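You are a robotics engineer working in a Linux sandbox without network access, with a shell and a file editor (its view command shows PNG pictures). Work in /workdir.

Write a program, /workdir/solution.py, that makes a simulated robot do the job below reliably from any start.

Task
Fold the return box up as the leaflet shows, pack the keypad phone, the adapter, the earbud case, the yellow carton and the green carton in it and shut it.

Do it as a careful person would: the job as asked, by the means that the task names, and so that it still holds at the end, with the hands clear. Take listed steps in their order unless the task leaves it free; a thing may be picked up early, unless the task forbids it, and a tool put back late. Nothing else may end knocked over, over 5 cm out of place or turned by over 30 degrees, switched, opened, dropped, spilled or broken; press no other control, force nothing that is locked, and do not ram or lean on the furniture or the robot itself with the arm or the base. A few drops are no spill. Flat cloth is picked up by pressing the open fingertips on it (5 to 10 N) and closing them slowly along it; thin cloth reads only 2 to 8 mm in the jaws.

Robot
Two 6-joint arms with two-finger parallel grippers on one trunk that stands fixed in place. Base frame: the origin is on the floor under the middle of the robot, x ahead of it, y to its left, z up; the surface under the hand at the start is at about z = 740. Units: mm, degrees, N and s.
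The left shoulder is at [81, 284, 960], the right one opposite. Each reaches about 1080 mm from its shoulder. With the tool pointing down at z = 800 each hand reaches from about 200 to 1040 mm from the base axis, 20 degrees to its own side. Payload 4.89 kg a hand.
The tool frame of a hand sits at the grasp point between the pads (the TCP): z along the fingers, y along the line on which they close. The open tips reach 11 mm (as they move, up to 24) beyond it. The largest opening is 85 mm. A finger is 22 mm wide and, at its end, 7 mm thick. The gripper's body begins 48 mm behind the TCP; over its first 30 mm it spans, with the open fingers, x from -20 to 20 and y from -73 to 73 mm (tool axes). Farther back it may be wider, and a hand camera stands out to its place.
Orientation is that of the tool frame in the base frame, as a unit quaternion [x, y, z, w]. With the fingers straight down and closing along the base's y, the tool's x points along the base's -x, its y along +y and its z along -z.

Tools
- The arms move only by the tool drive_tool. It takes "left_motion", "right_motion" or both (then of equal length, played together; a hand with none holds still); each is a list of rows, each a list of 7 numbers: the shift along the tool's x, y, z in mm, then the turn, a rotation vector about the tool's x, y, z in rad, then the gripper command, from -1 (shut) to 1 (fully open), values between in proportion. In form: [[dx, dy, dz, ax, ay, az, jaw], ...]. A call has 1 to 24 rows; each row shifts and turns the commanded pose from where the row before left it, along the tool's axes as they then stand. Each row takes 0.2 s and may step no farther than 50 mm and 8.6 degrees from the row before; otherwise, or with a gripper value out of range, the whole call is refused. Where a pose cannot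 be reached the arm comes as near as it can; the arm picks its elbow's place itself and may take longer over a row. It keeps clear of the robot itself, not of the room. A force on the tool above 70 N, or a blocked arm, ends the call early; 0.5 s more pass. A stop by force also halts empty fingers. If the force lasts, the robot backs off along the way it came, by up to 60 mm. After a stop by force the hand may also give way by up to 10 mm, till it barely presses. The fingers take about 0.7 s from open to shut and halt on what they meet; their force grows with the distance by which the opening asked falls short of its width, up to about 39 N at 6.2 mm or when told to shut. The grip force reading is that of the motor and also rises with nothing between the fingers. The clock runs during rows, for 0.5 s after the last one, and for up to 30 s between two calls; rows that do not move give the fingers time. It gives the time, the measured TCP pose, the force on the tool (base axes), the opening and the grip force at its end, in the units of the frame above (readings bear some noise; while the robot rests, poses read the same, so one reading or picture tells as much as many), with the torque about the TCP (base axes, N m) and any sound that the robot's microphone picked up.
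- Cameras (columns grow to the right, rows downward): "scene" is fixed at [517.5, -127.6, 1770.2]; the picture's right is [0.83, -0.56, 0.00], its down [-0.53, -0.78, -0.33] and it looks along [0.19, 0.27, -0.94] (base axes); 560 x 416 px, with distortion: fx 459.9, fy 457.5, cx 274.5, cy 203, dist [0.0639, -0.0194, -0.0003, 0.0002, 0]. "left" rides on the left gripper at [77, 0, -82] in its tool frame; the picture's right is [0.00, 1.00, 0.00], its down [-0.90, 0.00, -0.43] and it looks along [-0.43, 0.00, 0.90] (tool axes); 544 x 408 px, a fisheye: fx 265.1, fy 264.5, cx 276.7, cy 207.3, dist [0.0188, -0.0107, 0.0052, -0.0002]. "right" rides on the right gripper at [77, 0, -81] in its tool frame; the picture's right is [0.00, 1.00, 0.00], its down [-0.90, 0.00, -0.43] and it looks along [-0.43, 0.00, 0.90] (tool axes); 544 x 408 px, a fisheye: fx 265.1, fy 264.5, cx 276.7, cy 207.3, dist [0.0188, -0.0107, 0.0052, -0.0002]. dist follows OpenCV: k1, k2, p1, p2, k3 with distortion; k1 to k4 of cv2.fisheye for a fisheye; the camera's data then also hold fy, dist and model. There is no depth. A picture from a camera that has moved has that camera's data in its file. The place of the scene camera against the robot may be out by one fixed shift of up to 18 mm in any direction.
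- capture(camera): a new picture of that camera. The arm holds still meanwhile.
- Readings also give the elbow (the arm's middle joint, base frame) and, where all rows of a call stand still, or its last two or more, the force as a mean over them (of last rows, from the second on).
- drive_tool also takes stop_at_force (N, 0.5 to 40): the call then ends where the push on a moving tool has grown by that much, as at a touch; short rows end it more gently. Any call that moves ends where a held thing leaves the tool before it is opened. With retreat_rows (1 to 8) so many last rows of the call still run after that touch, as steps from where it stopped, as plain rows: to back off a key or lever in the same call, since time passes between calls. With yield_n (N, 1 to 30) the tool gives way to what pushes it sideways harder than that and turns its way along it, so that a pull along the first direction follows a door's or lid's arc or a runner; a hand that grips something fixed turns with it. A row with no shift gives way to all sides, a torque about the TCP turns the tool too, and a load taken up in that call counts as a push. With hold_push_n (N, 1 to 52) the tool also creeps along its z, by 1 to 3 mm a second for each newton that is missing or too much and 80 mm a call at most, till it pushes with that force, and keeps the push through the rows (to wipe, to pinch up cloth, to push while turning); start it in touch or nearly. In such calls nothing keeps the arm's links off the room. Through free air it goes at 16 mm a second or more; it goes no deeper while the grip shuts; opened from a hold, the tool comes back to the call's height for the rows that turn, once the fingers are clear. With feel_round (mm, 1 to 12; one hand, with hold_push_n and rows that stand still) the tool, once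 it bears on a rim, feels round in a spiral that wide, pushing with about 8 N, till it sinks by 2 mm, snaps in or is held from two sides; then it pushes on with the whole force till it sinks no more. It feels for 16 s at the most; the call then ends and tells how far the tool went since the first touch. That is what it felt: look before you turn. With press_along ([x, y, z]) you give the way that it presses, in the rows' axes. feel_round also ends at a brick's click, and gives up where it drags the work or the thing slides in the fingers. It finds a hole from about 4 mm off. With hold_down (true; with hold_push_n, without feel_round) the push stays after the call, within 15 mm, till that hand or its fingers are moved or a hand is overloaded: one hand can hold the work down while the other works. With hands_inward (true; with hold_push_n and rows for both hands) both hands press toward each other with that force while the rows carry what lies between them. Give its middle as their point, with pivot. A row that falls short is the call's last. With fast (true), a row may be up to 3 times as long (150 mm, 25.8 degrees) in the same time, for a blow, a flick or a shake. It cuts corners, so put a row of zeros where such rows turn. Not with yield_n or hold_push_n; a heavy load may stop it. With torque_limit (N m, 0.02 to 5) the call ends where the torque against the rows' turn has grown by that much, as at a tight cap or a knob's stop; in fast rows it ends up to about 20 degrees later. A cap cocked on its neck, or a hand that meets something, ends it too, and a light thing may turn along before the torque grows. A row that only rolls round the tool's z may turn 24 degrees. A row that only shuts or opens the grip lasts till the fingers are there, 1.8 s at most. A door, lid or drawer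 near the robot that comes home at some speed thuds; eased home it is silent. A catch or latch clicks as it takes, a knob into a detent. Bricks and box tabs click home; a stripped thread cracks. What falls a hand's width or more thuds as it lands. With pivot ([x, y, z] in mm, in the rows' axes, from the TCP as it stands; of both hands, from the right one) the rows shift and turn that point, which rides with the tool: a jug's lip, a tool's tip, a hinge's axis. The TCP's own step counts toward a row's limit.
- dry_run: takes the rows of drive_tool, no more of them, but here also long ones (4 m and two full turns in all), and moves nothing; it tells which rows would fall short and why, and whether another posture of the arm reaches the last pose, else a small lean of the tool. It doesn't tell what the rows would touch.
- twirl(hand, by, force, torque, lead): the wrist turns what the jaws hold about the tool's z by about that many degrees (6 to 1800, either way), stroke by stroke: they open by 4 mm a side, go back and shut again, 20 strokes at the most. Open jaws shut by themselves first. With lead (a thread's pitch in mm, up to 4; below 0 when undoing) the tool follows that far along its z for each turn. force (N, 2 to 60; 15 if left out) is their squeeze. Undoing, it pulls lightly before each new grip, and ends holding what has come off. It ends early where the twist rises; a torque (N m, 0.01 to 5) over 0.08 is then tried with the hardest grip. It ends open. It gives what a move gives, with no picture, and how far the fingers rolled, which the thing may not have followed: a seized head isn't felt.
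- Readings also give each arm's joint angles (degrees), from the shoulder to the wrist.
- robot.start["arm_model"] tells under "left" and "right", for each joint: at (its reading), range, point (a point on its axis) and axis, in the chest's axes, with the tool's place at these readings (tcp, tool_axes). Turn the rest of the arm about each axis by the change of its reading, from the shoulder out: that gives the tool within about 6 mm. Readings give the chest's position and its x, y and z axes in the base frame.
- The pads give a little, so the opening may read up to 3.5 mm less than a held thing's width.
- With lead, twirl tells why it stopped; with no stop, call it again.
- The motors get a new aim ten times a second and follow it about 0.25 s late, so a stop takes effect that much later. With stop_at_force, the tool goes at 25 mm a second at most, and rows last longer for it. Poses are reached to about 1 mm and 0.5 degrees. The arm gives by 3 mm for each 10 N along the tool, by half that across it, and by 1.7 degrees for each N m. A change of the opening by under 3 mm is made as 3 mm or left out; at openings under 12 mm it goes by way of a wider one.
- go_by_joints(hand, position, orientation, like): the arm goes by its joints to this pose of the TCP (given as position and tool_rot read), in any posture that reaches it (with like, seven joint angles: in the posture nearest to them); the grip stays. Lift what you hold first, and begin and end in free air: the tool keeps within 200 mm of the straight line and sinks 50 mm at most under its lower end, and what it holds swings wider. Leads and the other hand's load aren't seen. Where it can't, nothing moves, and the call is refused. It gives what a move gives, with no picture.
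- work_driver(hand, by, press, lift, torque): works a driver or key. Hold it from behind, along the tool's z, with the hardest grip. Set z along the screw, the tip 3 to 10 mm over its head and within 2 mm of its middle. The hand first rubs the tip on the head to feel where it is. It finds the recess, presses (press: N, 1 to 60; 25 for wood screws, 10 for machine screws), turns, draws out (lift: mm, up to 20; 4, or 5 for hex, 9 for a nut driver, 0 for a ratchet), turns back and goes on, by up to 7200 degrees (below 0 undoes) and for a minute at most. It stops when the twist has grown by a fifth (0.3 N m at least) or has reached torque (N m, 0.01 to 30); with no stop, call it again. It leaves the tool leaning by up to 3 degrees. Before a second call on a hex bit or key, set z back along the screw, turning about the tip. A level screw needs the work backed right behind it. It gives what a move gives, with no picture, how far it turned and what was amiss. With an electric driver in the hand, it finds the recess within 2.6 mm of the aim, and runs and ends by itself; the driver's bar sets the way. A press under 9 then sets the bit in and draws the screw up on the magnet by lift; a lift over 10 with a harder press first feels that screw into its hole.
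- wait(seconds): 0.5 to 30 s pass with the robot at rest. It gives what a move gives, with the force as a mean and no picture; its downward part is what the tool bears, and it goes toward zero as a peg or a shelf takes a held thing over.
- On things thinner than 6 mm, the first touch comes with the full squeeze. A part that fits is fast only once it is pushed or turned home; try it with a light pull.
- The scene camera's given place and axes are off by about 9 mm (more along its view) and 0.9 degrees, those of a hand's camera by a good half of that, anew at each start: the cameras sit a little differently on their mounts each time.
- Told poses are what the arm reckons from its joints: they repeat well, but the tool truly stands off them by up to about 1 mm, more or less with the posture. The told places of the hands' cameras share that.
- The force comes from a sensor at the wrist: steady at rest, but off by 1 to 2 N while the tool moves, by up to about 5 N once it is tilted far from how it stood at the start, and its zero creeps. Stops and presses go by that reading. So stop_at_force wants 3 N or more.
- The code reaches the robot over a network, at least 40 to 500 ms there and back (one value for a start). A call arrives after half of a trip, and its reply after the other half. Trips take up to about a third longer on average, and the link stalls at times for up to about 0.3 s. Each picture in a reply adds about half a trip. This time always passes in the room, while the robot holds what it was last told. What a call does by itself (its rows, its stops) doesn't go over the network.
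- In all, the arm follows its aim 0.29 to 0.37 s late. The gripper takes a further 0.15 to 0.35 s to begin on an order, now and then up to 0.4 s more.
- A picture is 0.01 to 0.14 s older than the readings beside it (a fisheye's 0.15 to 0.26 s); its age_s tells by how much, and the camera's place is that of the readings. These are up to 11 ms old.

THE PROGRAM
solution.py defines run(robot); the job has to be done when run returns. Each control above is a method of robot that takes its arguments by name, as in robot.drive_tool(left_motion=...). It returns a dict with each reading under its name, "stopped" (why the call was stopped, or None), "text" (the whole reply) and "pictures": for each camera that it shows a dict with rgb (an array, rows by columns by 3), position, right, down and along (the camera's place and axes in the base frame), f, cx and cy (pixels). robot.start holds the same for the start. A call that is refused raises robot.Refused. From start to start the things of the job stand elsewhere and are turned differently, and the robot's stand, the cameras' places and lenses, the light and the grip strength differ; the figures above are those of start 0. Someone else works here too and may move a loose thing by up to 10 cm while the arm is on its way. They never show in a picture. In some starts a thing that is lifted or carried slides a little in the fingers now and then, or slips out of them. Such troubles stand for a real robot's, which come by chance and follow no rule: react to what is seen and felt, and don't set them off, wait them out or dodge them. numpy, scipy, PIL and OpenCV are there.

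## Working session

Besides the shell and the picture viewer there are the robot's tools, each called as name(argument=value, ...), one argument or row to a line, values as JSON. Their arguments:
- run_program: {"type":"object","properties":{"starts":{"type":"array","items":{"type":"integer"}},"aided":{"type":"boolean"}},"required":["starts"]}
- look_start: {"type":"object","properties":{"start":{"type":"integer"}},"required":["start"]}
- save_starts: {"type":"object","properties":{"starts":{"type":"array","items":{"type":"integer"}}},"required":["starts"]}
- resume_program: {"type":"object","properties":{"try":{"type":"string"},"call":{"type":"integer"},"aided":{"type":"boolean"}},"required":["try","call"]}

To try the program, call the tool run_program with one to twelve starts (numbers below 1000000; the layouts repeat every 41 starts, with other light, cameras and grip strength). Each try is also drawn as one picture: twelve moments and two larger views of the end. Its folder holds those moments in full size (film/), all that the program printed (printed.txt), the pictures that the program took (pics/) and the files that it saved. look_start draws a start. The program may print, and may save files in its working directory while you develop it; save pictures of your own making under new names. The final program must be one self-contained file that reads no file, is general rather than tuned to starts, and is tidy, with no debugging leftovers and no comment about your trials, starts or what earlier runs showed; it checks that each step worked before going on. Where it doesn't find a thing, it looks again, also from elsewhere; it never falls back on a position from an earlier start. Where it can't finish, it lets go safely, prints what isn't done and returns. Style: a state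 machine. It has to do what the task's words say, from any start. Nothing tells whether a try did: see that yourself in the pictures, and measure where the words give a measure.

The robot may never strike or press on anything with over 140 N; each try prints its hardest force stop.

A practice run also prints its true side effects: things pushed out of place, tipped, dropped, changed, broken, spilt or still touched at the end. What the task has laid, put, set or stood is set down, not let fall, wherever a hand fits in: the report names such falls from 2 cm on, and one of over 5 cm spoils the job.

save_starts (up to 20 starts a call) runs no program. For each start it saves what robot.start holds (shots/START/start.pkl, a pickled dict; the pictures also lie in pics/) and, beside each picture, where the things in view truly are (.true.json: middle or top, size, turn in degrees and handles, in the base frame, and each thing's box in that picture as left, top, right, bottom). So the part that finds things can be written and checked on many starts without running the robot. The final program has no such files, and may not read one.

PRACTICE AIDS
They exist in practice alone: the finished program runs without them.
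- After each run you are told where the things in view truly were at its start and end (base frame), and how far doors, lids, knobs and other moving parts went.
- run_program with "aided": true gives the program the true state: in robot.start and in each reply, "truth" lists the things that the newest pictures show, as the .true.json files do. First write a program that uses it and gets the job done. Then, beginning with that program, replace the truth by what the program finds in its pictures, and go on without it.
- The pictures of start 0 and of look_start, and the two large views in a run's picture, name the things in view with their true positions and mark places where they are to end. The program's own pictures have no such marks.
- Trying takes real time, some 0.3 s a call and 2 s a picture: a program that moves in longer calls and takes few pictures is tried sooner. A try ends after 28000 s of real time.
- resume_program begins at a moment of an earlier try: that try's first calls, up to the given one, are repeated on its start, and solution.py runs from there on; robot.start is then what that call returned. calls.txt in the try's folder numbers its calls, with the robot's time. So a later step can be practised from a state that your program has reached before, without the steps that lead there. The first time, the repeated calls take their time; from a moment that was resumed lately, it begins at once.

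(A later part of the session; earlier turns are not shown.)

```bash
cd /workdir && cat src/d_job.py
```

```text
# --------------------------------------------------------------------------------------------- the job

BLANK_MIDDLE = (0, 48)
WORK_ZONE = np.array([(135, -180), (200, -110), (200, 200), (135, 280),  # where the fingers work on the box
                      (-135, 280), (-200, 200), (-200, -110), (-135, -180)])
TRAY = np.array([(-124, -63), (124, -63), (124, 62), (-124, 62)])
TRAY_RIMS = both("raised front", "raised side")
UNDER_FRONT_WALL = patch(range(-60, 101, 20), (-58, -52, -46))  # table that is bared while the tray is tipped
ON_BOTTOM, ON_LID = (52, 10, 0), (20, 160, 90)  # X, Y and spin of a hand that holds the blank down
VIEWS = {ON_BOTTOM: (80, 10, 180, 0), ON_LID: (80, 60, 200, -14)}  # the other fingertips' X, Y, z and lean
OVER_TRAY = (0, 40, 200, 0)

# The right half of the box as blocks: from X, to X, from Y, to Y and height.
FLAT_BLOCKS = ((0, 162, -110, 110, 4), (0, 150, -150, 246, 4))
HALF_FOLDED_BLOCKS = (*FLAT_BLOCKS, (0, 124, -110, 110, 118), (0, 122, 110, 246, 36))
OPEN_BLOCKS = ((119.5, 128, -63, 60, 43), (0, 124, -63, -51.5, 46), (82, 124, 55, 64, 43), (100, 126, 85, 195, 150),
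               (0, 122, 62, 80, 22), (0, 122, 80, 105, 47), (0, 122, 105, 130, 72), (0, 122, 130, 195, 150))

STEER_SLANT = 52.0   # how far the line between the hands may turn from the base's y
GRIP_HEIGHT = 4.5    # of the fingertips over the foot of a gripped thing
CARRY_HEIGHT = 49.0  # of a thing's foot over the table as it passes over the walls

Grasp = namedtuple("Grasp", "arm axis pose hover")
Block = namedtuple("Block", "frame low high")


def hand_points(pose):
    """Points on the skin of a hand's fingers, body and camera."""
    half, tip = pose.opening / 2, tip_reach(pose.opening)
    parts = [patch((-11, 0, 11), (-half - wide, half + wide), (tip - back,))
             for back, wide in ((0, 0), (0, 8), (15, 11), (25, 16), (35, 22))]
    parts += [patch((-20, 20), range(-72, 73, 24), (-48,)), patch((55, 77, 100), (-25, 0, 25), (-62, -100))]
    return pose.place + pose.turn.apply(np.concatenate(parts, 1)[0])


def swept_by_hand(poses):
    """Points that the hand passes through on its way through these poses."""
    return np.concatenate([hand_points(pose._replace(place=place)) for leg in zip(poses, poses[1:]) for pose in leg
                           for place in np.linspace(leg[0].place, leg[1].place, 12)])


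def box_blocks(frame, halves, spare=0.0):
    return [Block(frame, (min(x0 * side, x1 * side) - spare, y0 - spare, -np.inf),
                  (max(x0 * side, x1 * side) + spare, y1 + spare, height))
            for x0, x1, y0, y1, height in halves for side in (-1, 1)]


def item_block(item):
    half = np.array(item.size[:2]) / 2 + 3
    return Block(item.frame, (*-half, -np.inf), (*half, item.size[2]))


def strikes(points, block):
    local = block.frame.to_local(points)
    return ((local > block.low) & (local < block.high)).all(1).any()


def cells_of(points):
    cells = np.round((points[:, :2] - GRID[0, 0]) / CELL).astype(int)
    return tuple(np.clip(cells, 0, np.array(GRID.shape[:2]) - 1).T)


class Job:
    """The state machine. Each state does one step, checks it and returns the name of the next state."""

    STEPS = {
        "survey": "finding the blank and the things",
        "regroup": "looking the table over again",
        "clear": "clearing room for the blank",
        "steer": "sliding the blank in front of the robot",
        "sides": "folding up the sides",
        "ears": "folding in the ears",
        "front_wall": "rolling the front wall in",
        "back_wall": "folding up the back wall",
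        "flap": "folding the lid's flap",
        "wings": "folding the lid's wings",
        "level": "setting the tray down",
        "pack": "packing the things",
        "shut": "shutting the lid",
    }
    WORK_ON_BLANK = ("steer", "sides", "ears", "front_wall", "back_wall", "flap", "wings")
    VISITS_ALLOWED = Counter(regroup=4, clear=30, steer=8, pack=30) + Counter(dict.fromkeys(STEPS, 5))

    def __init__(self, robot):
        self.rig = Rig(robot)
        self.left, self.right = self.rig.arms
        self.mounts = {arm.name: np.zeros(6) for arm in self.rig.arms}
        self.items = things_to_pack()
        self.rims = both(*FLAT_BLANK, "flat front wall", "flat back wall")  # those that show against the table
        self.done = set()  # the folds made so far
        self.stands_open = False  # on its bottom, with the lid raised
        self.box = self.goal = self.table = self.spot_held = None
        self.state, self.state_after_clearing = "survey", "steer"

    def run(self):
        visits = Counter()
        while self.state:
            visits[self.state] += 1
            if visits[self.state] > self.VISITS_ALLOWED[self.state]:
                self.let_go()
                return self.report()
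            try:
                self.state = self.step()
            except (Trouble, self.rig.robot.Refused) as trouble:
                print(f"Trouble in {self.STEPS[self.state]}: {trouble}")
                if not self.let_go():
                    return self.report()
                if self.state in self.WORK_ON_BLANK:
                    self.state, self.state_after_clearing = "regroup", "steer" if self.lies_flat() else self.state
        print("The box is folded, packed and shut.")

    def step(self):
        return getattr(self, self.state)()

    def report(self):
        steps = list(self.STEPS)
        first = self.state_after_clearing if self.state in ("regroup", "clear") else self.state
        print("Not done:", "; ".join(self.STEPS[state] for state in steps[steps.index(first):] if state != "regroup"))
        print("Not in the box:", ", ".join(item.name for item in self.items if not item.packed) or "nothing")

    def lies_flat(self):
        return both("side") <= self.rims

    # Hands

    def withdraw(self, *arms):
        """Lifts the hands and takes them out to their sides, unless they are there."""
        rests = {arm: [Pose(np.array([560.0, -380 * arm.side, 980]), attitude(), 0)] for arm in arms}
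        rests = {arm: path for arm, path in rests.items() if np.linalg.norm(arm.aim.place - path[0].place) > 5}
        for arm in rests:
            if arm.holding_down or arm.aim.place[2] < TABLE_Z + 100:
                arm.lift(max(TABLE_Z + 105 - arm.pose.place[2], 20))
            if arm.aim.place[2] < TABLE_Z + 180:
                x, y, _ = arm.aim.place
                arm.travel(arm.aim._replace(place=np.array([min(x, 850), y, TABLE_Z + 185])))
        if rests:
            self.rig.travel(rests)

    def let_go(self):
        """Sets down or frees whatever the hands have, and withdraws them; tells whether that worked."""
        for _ in range(3):
            try:
                self.rig.wait(1)
                for arm in sorted(self.rig.arms, key=lambda arm: arm.holding_down):
                    arm.take_aim_from_reading()
                    item, arm.load = arm.load, None
                    if item:
                        item.frame = Frame(*arm.aim.place[:2], TABLE_Z, item.frame.yaw)
                    if arm.aim.opening == 0 and arm.width > 1:
                        if item and arm.width > 14:
                            arm.touch(shifted(arm.aim, UP * min(TABLE_Z + 22 - arm.aim.place[2], -1)))
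                        arm.grip(min(arm.width + 12, FULL_OPENING))
                    self.withdraw(arm)
                return True
            except (Trouble, self.rig.robot.Refused) as trouble:
                print("Trouble in letting go:", trouble)
        return False

    # Eyes

    def look(self, *arms):
        self.rig.wait(0.5)
        return [Picture(self.rig.robot.capture(camera=arm.name)["pictures"][arm.name], self.mounts[arm.name])
                for arm in arms]

    def overviews(self):
        """Yields ever more pictures of the whole table, from ever other places."""
        pictures = []
        for views in (((620, 250, 1080, 0, 0), (760, 270, 1050, 0, -24)),
                      ((600, 330, 1020, 70, 0), (780, 330, 1000, 70, -10)),
                      ((520, 170, 1100, 0, -15), (700, 400, 1000, -40, -20))):
            for x, y, z, spin, lean in views:
                self.rig.travel({arm: [Pose(np.array([x, -y * arm.side, z], float),
                                            attitude(spin * arm.side, (lean, 0)), 0)] for arm in self.rig.arms})
                pictures += self.look(*self.rig.arms)
            yield pictures

    def fit_box(self, pictures):
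        """Brings the box's frame up to date; tells whether the pictures showed the box."""
        outline = box_outline(self.rims)
        for guess in (lambda: self.box, lambda: sweep_for_box(pictures, outline, self.box)):
            frame, seen = fit_outline(pictures, outline, guess())
            if pins_down(outline, seen) > 6 and share_bare(pictures, outline, frame) < 0.1:
                self.box = frame
                return True
        return False

    def viewpoint(self, arm, view):
        x, y, z, lean = view
        squared = Frame(*self.box.to_base(BLANK_MIDDLE), self.goal.yaw)
        return arm.within_reach(squared.finger((x * arm.side, y - BLANK_MIDDLE[1], z), 0, (0, lean)))

    def watch_box(self, arm, view):
        """Looks at the box from above with this hand, and returns the picture."""
        for farther in ((0, 0, 0, 0), (40, -30, 50, 0), (90, 10, 70, 0)):
            arm.travel(*self.way_over_lid(arm.aim, self.viewpoint(arm, np.add(view, farther))))
            pictures = self.look(arm)
            if self.fit_box(pictures):
                return pictures[0]
        if not any(other.holding_down for other in self.rig.arms):
            self.withdraw(arm)
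            if any(self.fit_box(pictures) for pictures in self.overviews()):
                raise Trouble("the box was moved")
        raise Trouble("the box can't be made out")

    def shows_table(self, picture, points, side=1):
        """Whether no card hides the table at or behind these points of the box's frame, so far as the table goes."""
        points = self.box.to_base(points[0] * [side, 1, 1])
        rays = points - picture.place
        behind = picture.place + rays * (TABLE_Z - picture.place[2]) / rays[:, 2:]
        points = points[None, self.table[cells_of(behind - [6, 0, 0])]]
        if not points.size:
            return True
        return picture.shows("table", points).mean() > 0.4 and picture.shows("card", points).mean() < 0.15

    def around(self, item, region):
        """The region without the other items, in whose dark parts a black item might be seen by mistake."""
        others = [other.footprint() for other in self.items if other is not item and other.frame]
        return region & ~on_map(*others, margin=12) if item.colour == "black" else region

    def find_item(self, item, pictures):
        """Looks for the item all over the table in these pictures; tells whether it is there."""
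        fits = [(*item.search(picture, self.around(item, self.table)), picture) for picture in pictures]
        fits = [(score - np.linalg.norm(picture.place - frame.origin) / 2500, frame)
                for frame, score, picture in fits if score > (0.62 if item.colour == "black" else 0.3)]
        if fits:
            item.frame = max(fits, key=lambda fit: fit[0])[1]
        return bool(fits)

    def search_table(self, items, pictures):
        """Looks for the items in these pictures, then from ever other places; returns those that it doesn't find."""
        missing = [item for item in items if not self.find_item(item, pictures)]
        if missing:
            self.withdraw(*self.rig.arms)
            for pictures in self.overviews():
                missing = [item for item in missing if not self.find_item(item, pictures)]
                if not missing:
                    break
            self.withdraw(*self.rig.arms)
        return missing

    def find_items(self, items, pictures=()):
        if missing := self.search_table(items, pictures):
            raise Trouble("not found: " + ", ".join(item.name for item in missing))

    def in_tray(self, item, margin=0.0):
        return self.stands_open and (abs(self.box.to_local(item.frame.origin)[:2]) < TRAY[2] + margin).all()

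    def inspect(self, item, picture):
        """Finds an item that was set or has fallen in the tray, and notes whether it lies in its berth."""
        tray = on_map(self.box.to_base(TRAY))
        frame, score = item.search(picture, tray, TABLE_Z + CARD)
        if item.colour == "black" and score < 0.55:
            if not item.packed and self.search_table([item], [picture]):
                print(f"The {item.name} fell over the box and isn't on the table: it is taken to lie in the box.")
                item.packed = True
        elif not frame:
            item.packed = False
            self.find_items([item], [picture])
            item.packed = item.lies_in_berth(self.box)
        elif score > 0.5 or not item.packed:
            item.frame = frame
            item.packed = item.lies_in_berth(self.box)
            beneath = on_map(*(other.footprint() for other in self.items if other.packed and other is not item))
            if not item.packed and beneath[cells_of(frame.origin[None])].all():
                item.frame = item.search(picture, tray, TABLE_Z + CARD + 17.5)[0] or frame

    # Picking and placing

    def blocks(self, item, spare=None):
        """All that stands about the item. With spare, the box as it will stand for packing, grown by so much."""
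        blocks = [item_block(other) for other in self.items if other is not item]
        if spare is None and not self.stands_open:
            return blocks + box_blocks(self.box, FLAT_BLOCKS if self.lies_flat() else HALF_FOLDED_BLOCKS)
        return blocks + box_blocks(self.goal if self.lies_flat() else self.box, OPEN_BLOCKS, spare or 0.0)

    def is_free(self, points, blocks):
        """Whether these points keep off the blocks and off whatever stands at the back of the table."""
        unknown = (~self.table[cells_of(points)] & (points[:, 0] > self.goal.origin[0]) & (abs(points[:, 1]) < 470)
                   & (points[:, 2] < TABLE_Z + 150))
        return not unknown.any() and not any(strikes(points, block) for block in blocks)

    def plan_grasp(self, item, frame, spare=None):
        """The best way to take the item if it lay at frame, or None.

        With spare it is to be packed: the tool must then be upright, and close as the berth needs it.
        """
        blocks, options = self.blocks(item, spare), []
        tilts = (0, 10, -10, 18, -18, 26, -26, 32, -32) if spare is None else (0,)
        for arm, axis, flip, tilt, slack in product(self.rig.arms, (0, 1), (0, 180), tilts, (14, 9)):
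            spin = wrap(frame.yaw + 90 * axis - 90 + flip)
            if item.size[axis] + 9 > FULL_OPENING or abs(spin) > 125 or spare is not None and axis != item.grip_axis:
                continue
            turn = attitude(spin, tilt * ray(spin))
< truncated lines 297-381 >
...elf.in_tray(item)
        raised = shifted(grasp.pose, UP * (TABLE_Z + height - item.frame.origin[2]))
        carry(grasp.arm, [raised, *self.way_round_box(item, raised, shifted(end, UP * height))], end)
        item.frame = spot
        release(grasp.arm)

    def stow(self, item, grasp):
        """Takes the gripped item in over a side wall and sets it down in its berth."""
        spins = (-90, 90) if item.berth_closing else (0,)
        turn = min((self.box.attitude(spin) for spin in spins),
                   key=lambda turn: abs(spin_and_lean(turn)[0] - spin_and_lean(grasp.pose.turn)[0]))
        height = grasp.pose.place[2] - item.frame.origin[2]
        side = np.sign(self.box.to_local(item.frame.origin)[0])
        raised = shifted(grasp.pose, UP * CARRY_HEIGHT)
        gate, over, end = (Pose(self.box.to_base((x, item.berth[1], height + z)), turn, 0) for x, z in (
            (215 * side, CARRY_HEIGHT), (item.berth[0], CARRY_HEIGHT), (item.berth[0], CARD)))
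        is_down = carry(grasp.arm, [raised, *self.way_round_box(item, raised, gate), over], end)
        item.frame = item.berth_in(self.box)
        if is_down:
            release(grasp.arm)
            item.packed = True
        else:
            print(f"The {item.name} came down on something, and is taken out again.")
            self.park(item, grasp._replace(pose=end))

    def plan_drag(self, item, shift):
        """An arm and its fingertips' pose on the item's top for drawing it by shift, or None."""
        top = Frame(*item.frame.origin + UP * item.size[2], self.goal.yaw)
        blocks = self.blocks(item)
        for (outward, back), arm in product(((0, 0), (20, 0), (0, -25), (25, -25)),
                                            sorted(self.rig.arms, key=lambda arm: arm.side * top.origin[1])):
            pose = top.finger((0, 0, 0), 0, (outward * arm.side, back), (np.sign(outward) * arm.side, np.sign(back)))
            way = [shifted(pose, UP * 60), pose, shifted(pose, shift)]
            if min(map(arm.reach_margin, way)) > 14 and self.is_free(swept_by_hand(way), blocks):
                return arm, pose
        return None

    def drag(self, item):
        """Draws the item by its top to where the fingers can get round it; tells whether there is such a place."""
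        rim = item.frame.to_base(np.column_stack([item.outline.points - 4 * item.outline.normals,
                                                  np.full(len(item.outline.points), 2.0)]))
        blocks = self.blocks(item)
        touching = [strikes(rim, block) for block in blocks]
        floor = UP * (TABLE_Z + CARD * self.in_tray(item) - item.frame.origin[2])
        for length, angle in product((25, 40, 60, 80, 110, 140), range(0, 360, 30)):
            shift = np.array([*length * ray(self.box.yaw + angle), 0])
            there = Frame(*item.frame.origin + shift + floor, item.frame.yaw)
            if (self.table[cells_of(rim + 1.3 * shift)].all() and self.is_free(rim + shift + floor, blocks)
                    and self.is_free(rim + shift / 2, [block for block, met in zip(blocks, touching) if not met])
                    and self.plan_grasp(item, there) and (plan := self.plan_drag(item, shift))):
                arm, pose = plan
                self.withdraw(self.rig.arm(-arm.side))
                arm.travel(*self.way_over_lid(arm.aim, shifted(pose, UP * 60)))
                item.attempts = 0
                draw_along(arm, pose, shift)
                item.frame = there
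                return True
        return False

    def fetch(self, item, to_pack):
        """Takes the item into the box if to_pack and it can be gripped for that, else to a better place."""
        if item.attempts < 4:
            for spare, put in ((0, self.stow), (None, self.park))[not to_pack:]:
                if self.plan_grasp(item, item.frame, spare):
                    grasp = self.pick(item, spare)
                    return grasp and put(item, grasp)
        if self.drag(item):
            return None
        item.attempts = 0
        if self.in_tray(item):
            print(f"The {item.name} can't be put straight, and stays where it lies in the box.")
            item.berth, item.berth_yaw = self.box.to_local(item.frame.origin)[:2], item.frame.yaw - self.box.yaw
            item.packed = True
            return None
        self.find_items([item])
        raise Trouble(f"there is no way to grip the {item.name}")

    # Steering the blank

    def course(self, turn):
        """The frames that the blank passes through: first to its goal, then round by turn about its middle."""
        start, end = (frame.to_base(BLANK_MIDDLE) for frame in (self.box, self.goal))
        stations = [(middle, 0) for middle in np.linspace(start, end, 2 + int(np.linalg.norm(end - start) / 15))]
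        stations += [(end, angle) for angle in np.linspace(0, turn, 2 + int(abs(turn) / 5))[1:]]
        return [Frame(*Frame(*middle, self.box.yaw + angle).to_base(np.negative(BLANK_MIDDLE)), self.box.yaw + angle)
                for middle, angle in stations]

    def keep_clear(self):
        """The cells that the blank and the fingers will pass over."""
        if not self.lies_flat():
            return on_map(self.box.to_base(WORK_ZONE))
        course = self.course(wrap(self.goal.yaw - self.box.yaw))
        return (on_map(*(frame.to_base(BLANK_SHAPE) for frame in course), margin=14)
                | on_map(*(frame.to_base(WORK_ZONE) for frame in (course[0], self.goal))))

    def in_way(self):
        keep_clear = self.keep_clear()
        return [item for item in self.items if (on_map(item.footprint()) & keep_clear).any()]

    def at_goal(self):
        across, along, _ = self.goal.to_local(self.box.origin)
        return abs(across) < 15 and -12 < along < 8 and abs(wrap(self.box.yaw - self.goal.yaw)) < 4

    # Folding

    def hold_for(self, worker, spot):
        """Has the other hand hold the blank down at this spot, and the worker look at it."""
        holder = self.rig.arm(-worker.side)
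        if not (holder.holding_down and self.spot_held == spot):
            if holder.holding_down:
                holder.lift(80)
            elif not worker.holding_down:
                self.withdraw(holder)
                self.watch_box(worker, VIEWS[spot])
                self.withdraw(worker)
            if worker.holding_down:
                worker.lift(80)
            worker.travel(self.viewpoint(worker, VIEWS[spot]))
            hold_flat(holder, self.box, spot)
            self.spot_held = spot
        held = self.box.to_base(spot[:2])
        self.watch_box(worker, VIEWS[spot])
        if np.linalg.norm(self.box.to_base(spot[:2]) - held) > 15:
            raise Trouble("the blank was moved")

    def fold(self, name, worker, spot, crease, rims, gone):
        """Makes a fold unless it is made. It leaves these rims in view, and bares the table at the points gone."""
        if name not in self.done:
            self.hold_for(worker, spot)
            self.rims = rims
            crease(worker, self.box)
            worker.travel(self.viewpoint(worker, VIEWS[spot]))
            if not self.shows_table(*self.look(worker), gone, worker.side):
                raise Trouble(f"the {name} didn't stay folded")
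            self.done.add(name)

    def is_tipped(self):
        self.left.travel(self.viewpoint(self.left, OVER_TRAY))
        return self.shows_table(*self.look(self.left), UNDER_FRONT_WALL)

    # States

    def survey(self):
        """Finds the blank, corrects the cameras by it, and maps the table and the things."""
        for overview in self.overviews():
            self.box, seen = search_blank(overview)
            if seen > 0.35:
                break
        else:
            raise Trouble("the blank isn't in view")
        x, y, _ = self.box.to_base(BLANK_MIDDLE)
        close = []
        for arm in self.rig.arms:
            self.withdraw(self.rig.arm(-arm.side))
            for out, height, spin in ((60, 260, 80), (20, 200, 0), (20, 280, -70)):
                arm.travel(Pose(np.array([min(x - 50, 710), y / 2 - out * arm.side, TABLE_Z + height]),
                                attitude(spin * arm.side), 0))
                close += self.look(arm)
        self.withdraw(self.right)
        outline = box_outline(both(*FLAT_BLANK))
        self.box, seen = fit_outline(overview + close, outline, self.box, reaches=(14, 8, 4, 2, 2), calibrate=True)
        if seen.mean() < 0.5 or share_bare(close, outline, self.box) > 0.1:
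            raise Trouble("the pictures of the blank don't agree")
        self.table, edge = table_top(overview, self.box.to_base(BLANK_SHAPE))
        behind = GRID[~self.table & (GRID[..., 0] > edge + 200) & (abs(GRID[..., 1]) < 160), 0].min(initial=np.inf)
        self.goal = Frame(max(edge + 75, min(max(edge + 95, 620), behind - 300)), 0, TABLE_Z, -90)
        self.find_items(self.items, overview + close)
        return "clear"

    def regroup(self):
        """After trouble with the blank: finds it and the things anew, since one of them may have been moved."""
        pictures = next((pictures for pictures in self.overviews() if self.fit_box(pictures)), None)
        if not pictures:
            raise Trouble("the box can't be made out")
        self.withdraw(*self.rig.arms)
        self.find_items(self.items, pictures)
        return "clear"

    def clear(self):
        """Parks what lies in the blank's way, and what would be out of reach behind the raised lid."""
        items = self.in_way()
        if self.lies_flat():
            items += [item for item in self.items if not self.plan_grasp(item, item.frame, spare=15)]
        if not items:
            return self.state_after_clearing
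        self.fetch(next((item for item in items if self.plan_grasp(item, item.frame)), items[0]), to_pack=False)
        return "clear"

    def steer(self):
        """Slides and turns the blank to where both hands reach all of it."""
        self.withdraw(self.left)
        picture = self.watch_box(self.right, OVER_TRAY)
        for item in self.items:
            self.find_item(item, [picture])
        if self.in_way():
            return "clear"
        if self.at_goal():
            return "sides"
        turn = wrap(self.goal.yaw - self.box.yaw)
        slants = {heading: wrap(heading - turn) for heading in range(0, 360, 90)}
        strokes = {heading: np.clip(turn, -STEER_SLANT - slant, STEER_SLANT - slant)
                   for heading, slant in slants.items() if abs(slant) <= STEER_SLANT}
        heading = max(strokes, key=lambda heading: abs(strokes[heading]))
        course = self.course(strokes[heading])
        slide_blank(self.rig, course, heading)
        self.box = course[-1]
        return "steer"

    def sides(self):
        for arm in (self.right, self.left):
            self.fold(f"{arm.name} side", arm, ON_BOTTOM, crease_side,
                      self.rims - own(arm, "side", "front ear", "back ear"), patch((140, 148, 156), range(-45, 46, 15)))
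        return "ears"

    def ears(self):
        for arm, (name, end) in product((self.left, self.right), (("back ear", 1), ("front ear", -1))):
            self.fold(f"{arm.name} {name}", arm, ON_BOTTOM, partial(crease_ear, end=end), self.rims,
                      patch(range(130, 143, 2), (67 * end, 70 * end), (15, 25)))
        return "front_wall"

    def front_wall(self):
        if self.rig.clicks < 2:
            self.hold_for(self.right, ON_BOTTOM)
            self.rims -= both("inner wall", "flat front wall")
            lift_front_wall(self.right, self.box)
            roll_front_wall(self.right, self.box)
            pinch_front_wall(self.right, self.left, self.box)
            if not self.left.holding_down:
                self.withdraw(self.left)
        for x in (55, 75, 20):
            if self.rig.clicks < 2:
                seat_tabs(self.right, self.box, x)
        if self.rig.clicks < 2:
            raise Trouble("the tabs didn't click home")
        self.rims |= TRAY_RIMS
        self.watch_box(self.right, VIEWS[ON_BOTTOM])
        return "back_wall"

    def back_wall(self):
        self.fold("back wall", self.right, ON_LID, crease_back_wall, both("wing", "flap"), UNDER_FRONT_WALL)
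        return "flap"

    def flap(self):
        self.hold_for(self.right, ON_LID)
        self.rims -= both("flap")
        crease_flap(self.right, self.box)
        self.rims |= both("raised flap")
        return "wings"

    def wings(self):
        for arm in (self.right, self.left):
            rims = self.rims - own(arm, "wing") | own(arm, "raised wing")
            self.fold(f"{arm.name} wing", arm, ON_LID, crease_wing, rims, patch((136, 141, 146), range(150, 191, 10)))
        return "level"

    def level(self):
        """Sets the tray down on its bottom, unless an interrupted go at that has left it there."""
        self.withdraw(self.right)
        if "tray" not in self.done or self.is_tipped():
            self.watch_box(self.left, VIEWS[ON_LID])
            self.done.add("tray")
            level_tray(self.left, self.box)
            if self.is_tipped():
                raise Trouble("the tray is still tipped")
        self.rims, self.stands_open = TRAY_RIMS, True
        return "pack"

    def pack(self):
        """Looks into the box, then takes out what lies amiss there or packs the next item."""
        arm = min(self.rig.arms, key=lambda arm: np.linalg.norm(arm.aim.place - self.box.origin))
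        picture = self.watch_box(arm, OVER_TRAY)
        for item in self.items:
            if self.in_tray(item, margin=50):
                self.inspect(item, picture)
        loose = sorted((item for item in self.items if not item.packed),
                       key=lambda item: -item.frame.origin[2] * self.in_tray(item))
        if not loose:
            return "shut"
        self.fetch(loose[0], to_pack=not self.in_tray(loose[0]))
        return "pack"

    def shut(self):
        """Swings the lid over and tucks its flap in, then looks across the lid from low beside the box."""
        self.withdraw(self.left)
        self.watch_box(self.right, OVER_TRAY)
        self.right.travel(self.box.finger((110, 60, 200)))
        hold_front_wall(self.left, self.box)
        creased = "lid" in self.done
        self.done.add("lid")
        swing_lid(self.right, self.box, creased)
        tuck_flap(self.left, self.right, self.box)
        self.withdraw(self.left)
        self.right.travel(self.box.finger((150, 40, 110), 0, (20, 0)))
        picture, = self.look(self.right)
        self.withdraw(self.right)
        if picture.shows("card", self.box.to_base(patch(range(-90, 91, 6), range(-36, 37, 6), (44,)))).mean() < 0.8:
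            raise Trouble("the lid sprang open")
        if not self.shows_table(picture, patch((-117,), range(-45, -14, 5), (51, 53, 55))):
            raise Trouble("the lid stands ajar")
        return None


def run(robot):
    Job(robot).run()
```

```bash
cd /workdir && sed -n 290,385p src/d_job.py; cat src/z_dev.py; cat build.py
```

```text
        blocks, options = self.blocks(item, spare), []
        tilts = (0, 10, -10, 18, -18, 26, -26, 32, -32) if spare is None else (0,)
        for arm, axis, flip, tilt, slack in product(self.rig.arms, (0, 1), (0, 180), tilts, (14, 9)):
            spin = wrap(frame.yaw + 90 * axis - 90 + flip)
            if item.size[axis] + 9 > FULL_OPENING or abs(spin) > 125 or spare is not None and axis != item.grip_axis:
                continue
            turn = attitude(spin, tilt * ray(spin))
            tips = frame.origin + UP * (GRIP_HEIGHT + 11 * abs(sin(tilt)))
            opening = min(item.size[axis] + slack, FULL_OPENING)
            pose = Pose(tips - turn.apply(UP * tip_reach(item.size[axis])), turn, opening)
            hover = shifted(pose, turn.apply([-20, 0, -85]))
            reach = min(arm.reach_margin(pose), arm.reach_margin(hover))
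            if reach > 14 + (spare or 0) / 2:
                cost = (3 * abs(tilt) + abs(spin) / 10 + max(0, arm.side * frame.origin[1]) + max(0, 40 - reach)
                        + 20 * (axis != item.grip_axis) - 10 * slack)
                options.append((cost, Grasp(arm, axis, pose, hover)))
        for _, grasp in sorted(options, key=lambda option: option[0]):
            if self.is_free(np.concatenate([hand_points(grasp.pose), hand_points(grasp.hover)]), blocks):
                return grasp
        return None

    def way_over_lid(self, start, end):
        """The poses that take an empty hand to end without its brushing the raised lid."""
        lid = Block(self.box, (-140, 60, -np.inf), (140, 210, 165))
        if not self.stands_open or not strikes(swept_by_hand([start, end]), lid):
            return [end]
        return [*(shifted(pose, UP * max(0, TABLE_Z + 190 - pose.place[2])) for pose in (start, end)), end]

    def way_round_box(self, item, start, end):
        """The poses that take a loaded hand to end at one height, round the raised lid if that is in the way."""
        ways = [[end]]
        for out in (215, 260):
            x = out * np.sign(self.box.to_local(start.place)[0])
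            ways.append([*(start._replace(place=self.box.to_base((x, *self.box.to_local(pose.place)[1:])))
                           for pose in (start, end)), end])
        lid = [block for block in self.blocks(item) if block.high[2] > 100]
        room = max(item.size) - 30
        for way in ways:
            swept = swept_by_hand([pose._replace(opening=room) for pose in (start, *way)])
            if not any(strikes(swept, block) for block in lid):
                return way
        return ways[0]

    def pick(self, item, spare=None):
        """Looks at the item from close by and grips it. Returns the grasp, or None if it needs another one."""
        grasp = self.plan_grasp(item, item.frame, spare)
        arm, expected = grasp.arm, item.frame
        item.attempts += 1
        self.withdraw(self.rig.arm(-arm.side))
        arm.travel(*self.way_over_lid(arm.aim, grasp.hover))
        picture, = self.look(arm)
        frame, score = item.search(picture, on_map(item.footprint(), margin=40), expected.origin[2])
        if score < (0.3 if self.in_tray(item) and item.colour != "black" else 0.45):
            if not self.in_tray(item):
                self.find_items([item], [picture])
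            raise Trouble(f"the {item.name} isn't where it was")
        item.frame = frame
        grasp = self.plan_grasp(item, frame, spare)
        if (not grasp or grasp.arm is not arm or np.linalg.norm(frame.origin - expected.origin) > 15
                or np.degrees((grasp.pose.turn * arm.aim.turn.inv()).magnitude()) > 30):
            return None
        arm.travel(shifted(grasp.pose, grasp.pose.turn.apply(-UP * (45 if self.in_tray(item) else 26))))
        if arm.touch(grasp.pose, 5) and height_over(arm, grasp.pose) > 4:
            raise Trouble(f"a finger met something on its way down to the {item.name}")
        arm.grip(0)
        if not -5.5 < arm.width - item.size[grasp.axis] < 2.5:
            raise Trouble(f"the {item.name} isn't squarely in the fingers")
        arm.load, item.attempts = item, 0
        return grasp

    def parking_place(self, item, grasp):
        """The nearest spot out of the box's way from which the item in this grasp can be packed later on."""
        radius = np.hypot(*item.size[:2]) / 2
        others = on_map(*(other.footprint() for other in self.items if other is not item))
        room = np.minimum(distance_to(~self.table | others) - 26, distance_to(self.keep_clear()) - 6) - radius
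        cost = (np.linalg.norm(GRID - item.frame.origin[:2], axis=-1) + 50 * np.maximum(0, -room)
                + 20 * np.maximum(0, np.linalg.norm(GRID - grasp.arm.shoulder[:2], axis=-1) - 860)
                + 20 * np.maximum(0, grasp.arm.side * GRID[..., 1]))
        spots = []
        for _ in range(30):
            spots.append(Frame(*GRID[np.unravel_index(cost.argmin(), cost.shape)], TABLE_Z, item.frame.yaw))
            end = shifted(grasp.pose, spots[-1].origin - item.frame.origin)
            if self.is_free(hand_points(end), self.blocks(item)) and self.plan_grasp(item, spots[-1], spare=25):
                return spots[-1]
            cost[np.linalg.norm(GRID - spots[-1].origin[:2], axis=-1) < 20] = np.inf
        return spots[0]

    def park(self, item, grasp):
        """Sets the gripped item down on the table, out of the box's way."""
        spot = self.parking_place(item, grasp)
        end = shifted(grasp.pose, spot.origin - item.frame.origin)
        height = 30 if self.lies_flat() else CARRY_HEIGHT + 8 * self.in_tray(item)
        raised = shifted(grasp.pose, UP * (TABLE_Z + height - item.frame.origin[2]))
        carry(grasp.arm, [raised, *self.way_round_box(item, raised, shifted(end, UP * height))], end)
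        item.frame = spot
        release(grasp.arm)


# ---- dev harness
import pickle,sys,time,base64,traceback
np.set_printoptions(formatter={'float':lambda v:'%.1f'%v},linewidth=200)
class Spy:
    def __init__(s,r):
        s.r=r; s.start=r.start; s.Refused=r.Refused; s.n=s.m=0; s.T={}; s.old={}; s.job=None; s.f=open('log.txt','w'); s.clock=0; s.pics=[]; s.see(r.start)
    def out(s,*a): print(*a,file=s.f,flush=True)
    def see(s,r):
        new={}
        for t in r.get('truth') or []:
            n=t['name'].replace('return box ',''); s.T[n]=t
            if 'now' in t: new[''.join(w[0] for w in n.split()).upper()]=round(t['now'])
        ch=' '.join(f'{k}={v}' for k,v in sorted(new.items()) if abs(s.old.get(k,0)-v)>=2); s.old.update({k:v for k,v in new.items() if abs(s.old.get(k,0)-v)>=2})
        b=s.T.get('return box'); j=s.job
        if b and j and j.box and any(t['name']=='return box' for t in r.get('truth') or []):
            e=j.box.to_local(b['centre'])[:2]; y=wrap(b['yaw']-j.box.yaw)
            if abs(e).max()>1.7 or abs(y)>.9 or b['tilt']: ch+=' box%s%.1f'%(e,y)+(' tilt%d'%b['tilt'] if b['tilt'] else '')
        return ch
    def __getattr__(s,name):
        def call(**kw):
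            s.n+=1
            if name!='capture': s.m=s.n
            who=[f.name for f in traceback.extract_stack()[:-1] if f.name not in ('move','travel','wait','touch','<lambda>','<listcomp>','call','step','run','note','<genexpr>')][-1]
            r=getattr(s.r,name)(**kw); ch=s.see(r); o=''
            if name=='drive_tool':
                s.clock=r['clock']; F=s.job.box or Frame(0,0,0,0)
                for h in ('left','right'):
                    if h+'_motion' in kw:
                        o+=f" {h[0]}{F.to_local(r[h+'_position'])} F{F.turn.inv().apply(r[h+'_wrist_force'])} w{r[h+'_gripper_width']:.0f}"+(f" g{r[h+'_grip_force']:.0f}" if r[h+'_gripper_width']>2 and r[h+'_grip_force']>3 else '')
                o+=' '+' | '.join(l[:(14 if 'as was asked' in l else 200)] for l in r['text'].split('\n') if not l.startswith(('clock','left_','right_','chest','left joints','right joints','truth')))
            if name=='capture' and s.job.state=='pack':
                for t in r.get('truth') or []:
                    i=[i for i in s.job.items if i.name==t['name']]
                    if i and (abs(s.job.box.to_local(t['centre'])[:2])<(170,110)).all() and (t['tilt'] or np.linalg.norm(s.job.box.to_local(t['centre'])[:2]-i[0].berth)>4): ch+=f" T:{t['name'][:3]}{s.job.box.to_local(t['centre']).round().astype(int)}{wrap(t['yaw']-s.job.box.yaw,180):.0f}/{t['tilt']}"
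            if name=='capture':
                c=kw['camera']; o=c+str(len(s.pics))
                s.pics.append(dict(pic=dict(r['pictures'][c]),hand=c,truth=r.get('truth'),state=s.job.state,who=who,n=s.n,rims=set(s.job.rims),box=s.job.box and (*s.job.box.origin,s.job.box.yaw)))
            if name!='wait' or ch: s.out(f'{s.n} [{s.clock:.0f}] {who}',o,ch)
            return r
        return call
import builtins
SPY=[]
def print(*a,**k):
    if 'file' not in k and SPY and not a[0].startswith('Trouble in'): SPY[0].out('!!! said',*a)
    builtins.print(*a,**k)
class Dev(Job):
    def step(s):
        spy=s.rig.robot; fr=lambda f:f and (*f.origin,f.yaw)
        ctx=dict(open=s.stands_open,after=s.state_after_clearing,spot=s.spot_held,n=spy.m,state=s.state,mounts=s.mounts,rims=s.rims,done=s.done,box=fr(s.box),goal=fr(s.goal),table=None if s.table is None else np.packbits(s.table),clicks=s.rig.clicks,
                 items=[(fr(i.frame),i.packed) for i in s.items],hold=[a.holding_down for a in s.rig.arms],opening=[a.aim.opening for a in s.rig.arms])
        pickle.dump(ctx,open(f'ctx_{spy.m}.pkl','wb'))
        spy.out(f'=== {s.state} after call {spy.m} [{spy.clock:.0f}]', 'box',s.box and np.array(fr(s.box)))
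        if s.state in ('pack','clear'): spy.out('   ',*[f'{i.name[:3]}{s.box.to_local(i.frame.origin).round().astype(int)}{wrap(i.frame.yaw-s.box.yaw,180):.0f}{"P"*bool(i.packed)}' for i in s.items])
        if s.state in STOP: return None
        try:
            r=super().step()
            if s.state in LAST: raise SystemExit
            return r
        except (Trouble,spy.Refused) as t:
            spy.out('!!!',t)
            if HALT: raise SystemExit
            raise
def run(robot):
    spy=Spy(robot); job=Dev(spy); spy.job=job; SPY[:]=[spy]
    if CTX:
        c=pickle.loads(base64.b64decode(CTX)); fr=lambda f:f and Frame(*f)
        spy.n=spy.m=c.get('n',0); job.spot_held=c.get('spot') and (*c['spot'],0)[:3]; job.stands_open=c.get('open',c['state'] in ('pack','shut')); job.state=c['state']; job.state_after_clearing=c.get('after','steer'); job.mounts=c['mounts']; job.rims=both(*c['rims']) if isinstance(min(c['rims']),str) else c['rims']; job.done=c['done']; job.box=fr(c['box']); job.goal=fr(c['goal']); job.rig.clicks=c['clicks']
        job.table=np.unpackbits(c['table'])[:GRID[...,0].size].reshape(GRID.shape[:2])>0
        for i,(f,p) in zip(job.items,c['items']): i.frame=fr(f); i.packed=p
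        for a,h,o in zip(job.rig.arms,c['hold'],c['opening']): a.holding_down=h; a.aim=a.aim._replace(opening=o)
    try: job.run()
    except SystemExit: pass
    except Exception: spy.out('!!! CRASH',traceback.format_exc()); raise
    finally:
        pickle.dump(dict(pics=spy.pics,mounts=job.mounts),open('pics.pkl','wb'))
        spy.out('END',spy.clock,' '.join(f'{k}={v}' for k,v in sorted(spy.old.items())))
import sys,base64,glob
a=sys.argv[1:]
s=''.join(open(f'src/{n}.py').read() for n in ('a_base','b_vision','c_fold','d_job'))
if 'final' not in a:
    ctx=[x for x in a if x.endswith('.pkl')]
    s+=open('src/z_dev.py').read()+f"\nSTOP={[x[5:] for x in a if x.startswith('stop=')]!r}\nLAST={[x[5:] for x in a if x.startswith('last=')]!r}\nHALT={'halt' in a}\nCTX={base64.b64encode(open(ctx[0],'rb').read()) if ctx else None!r}\n"
    for x in a:
        if x.endswith('.py'): s+=open(x).read()
open('solution.py','w').write(s); compile(s,'solution.py','exec')
```

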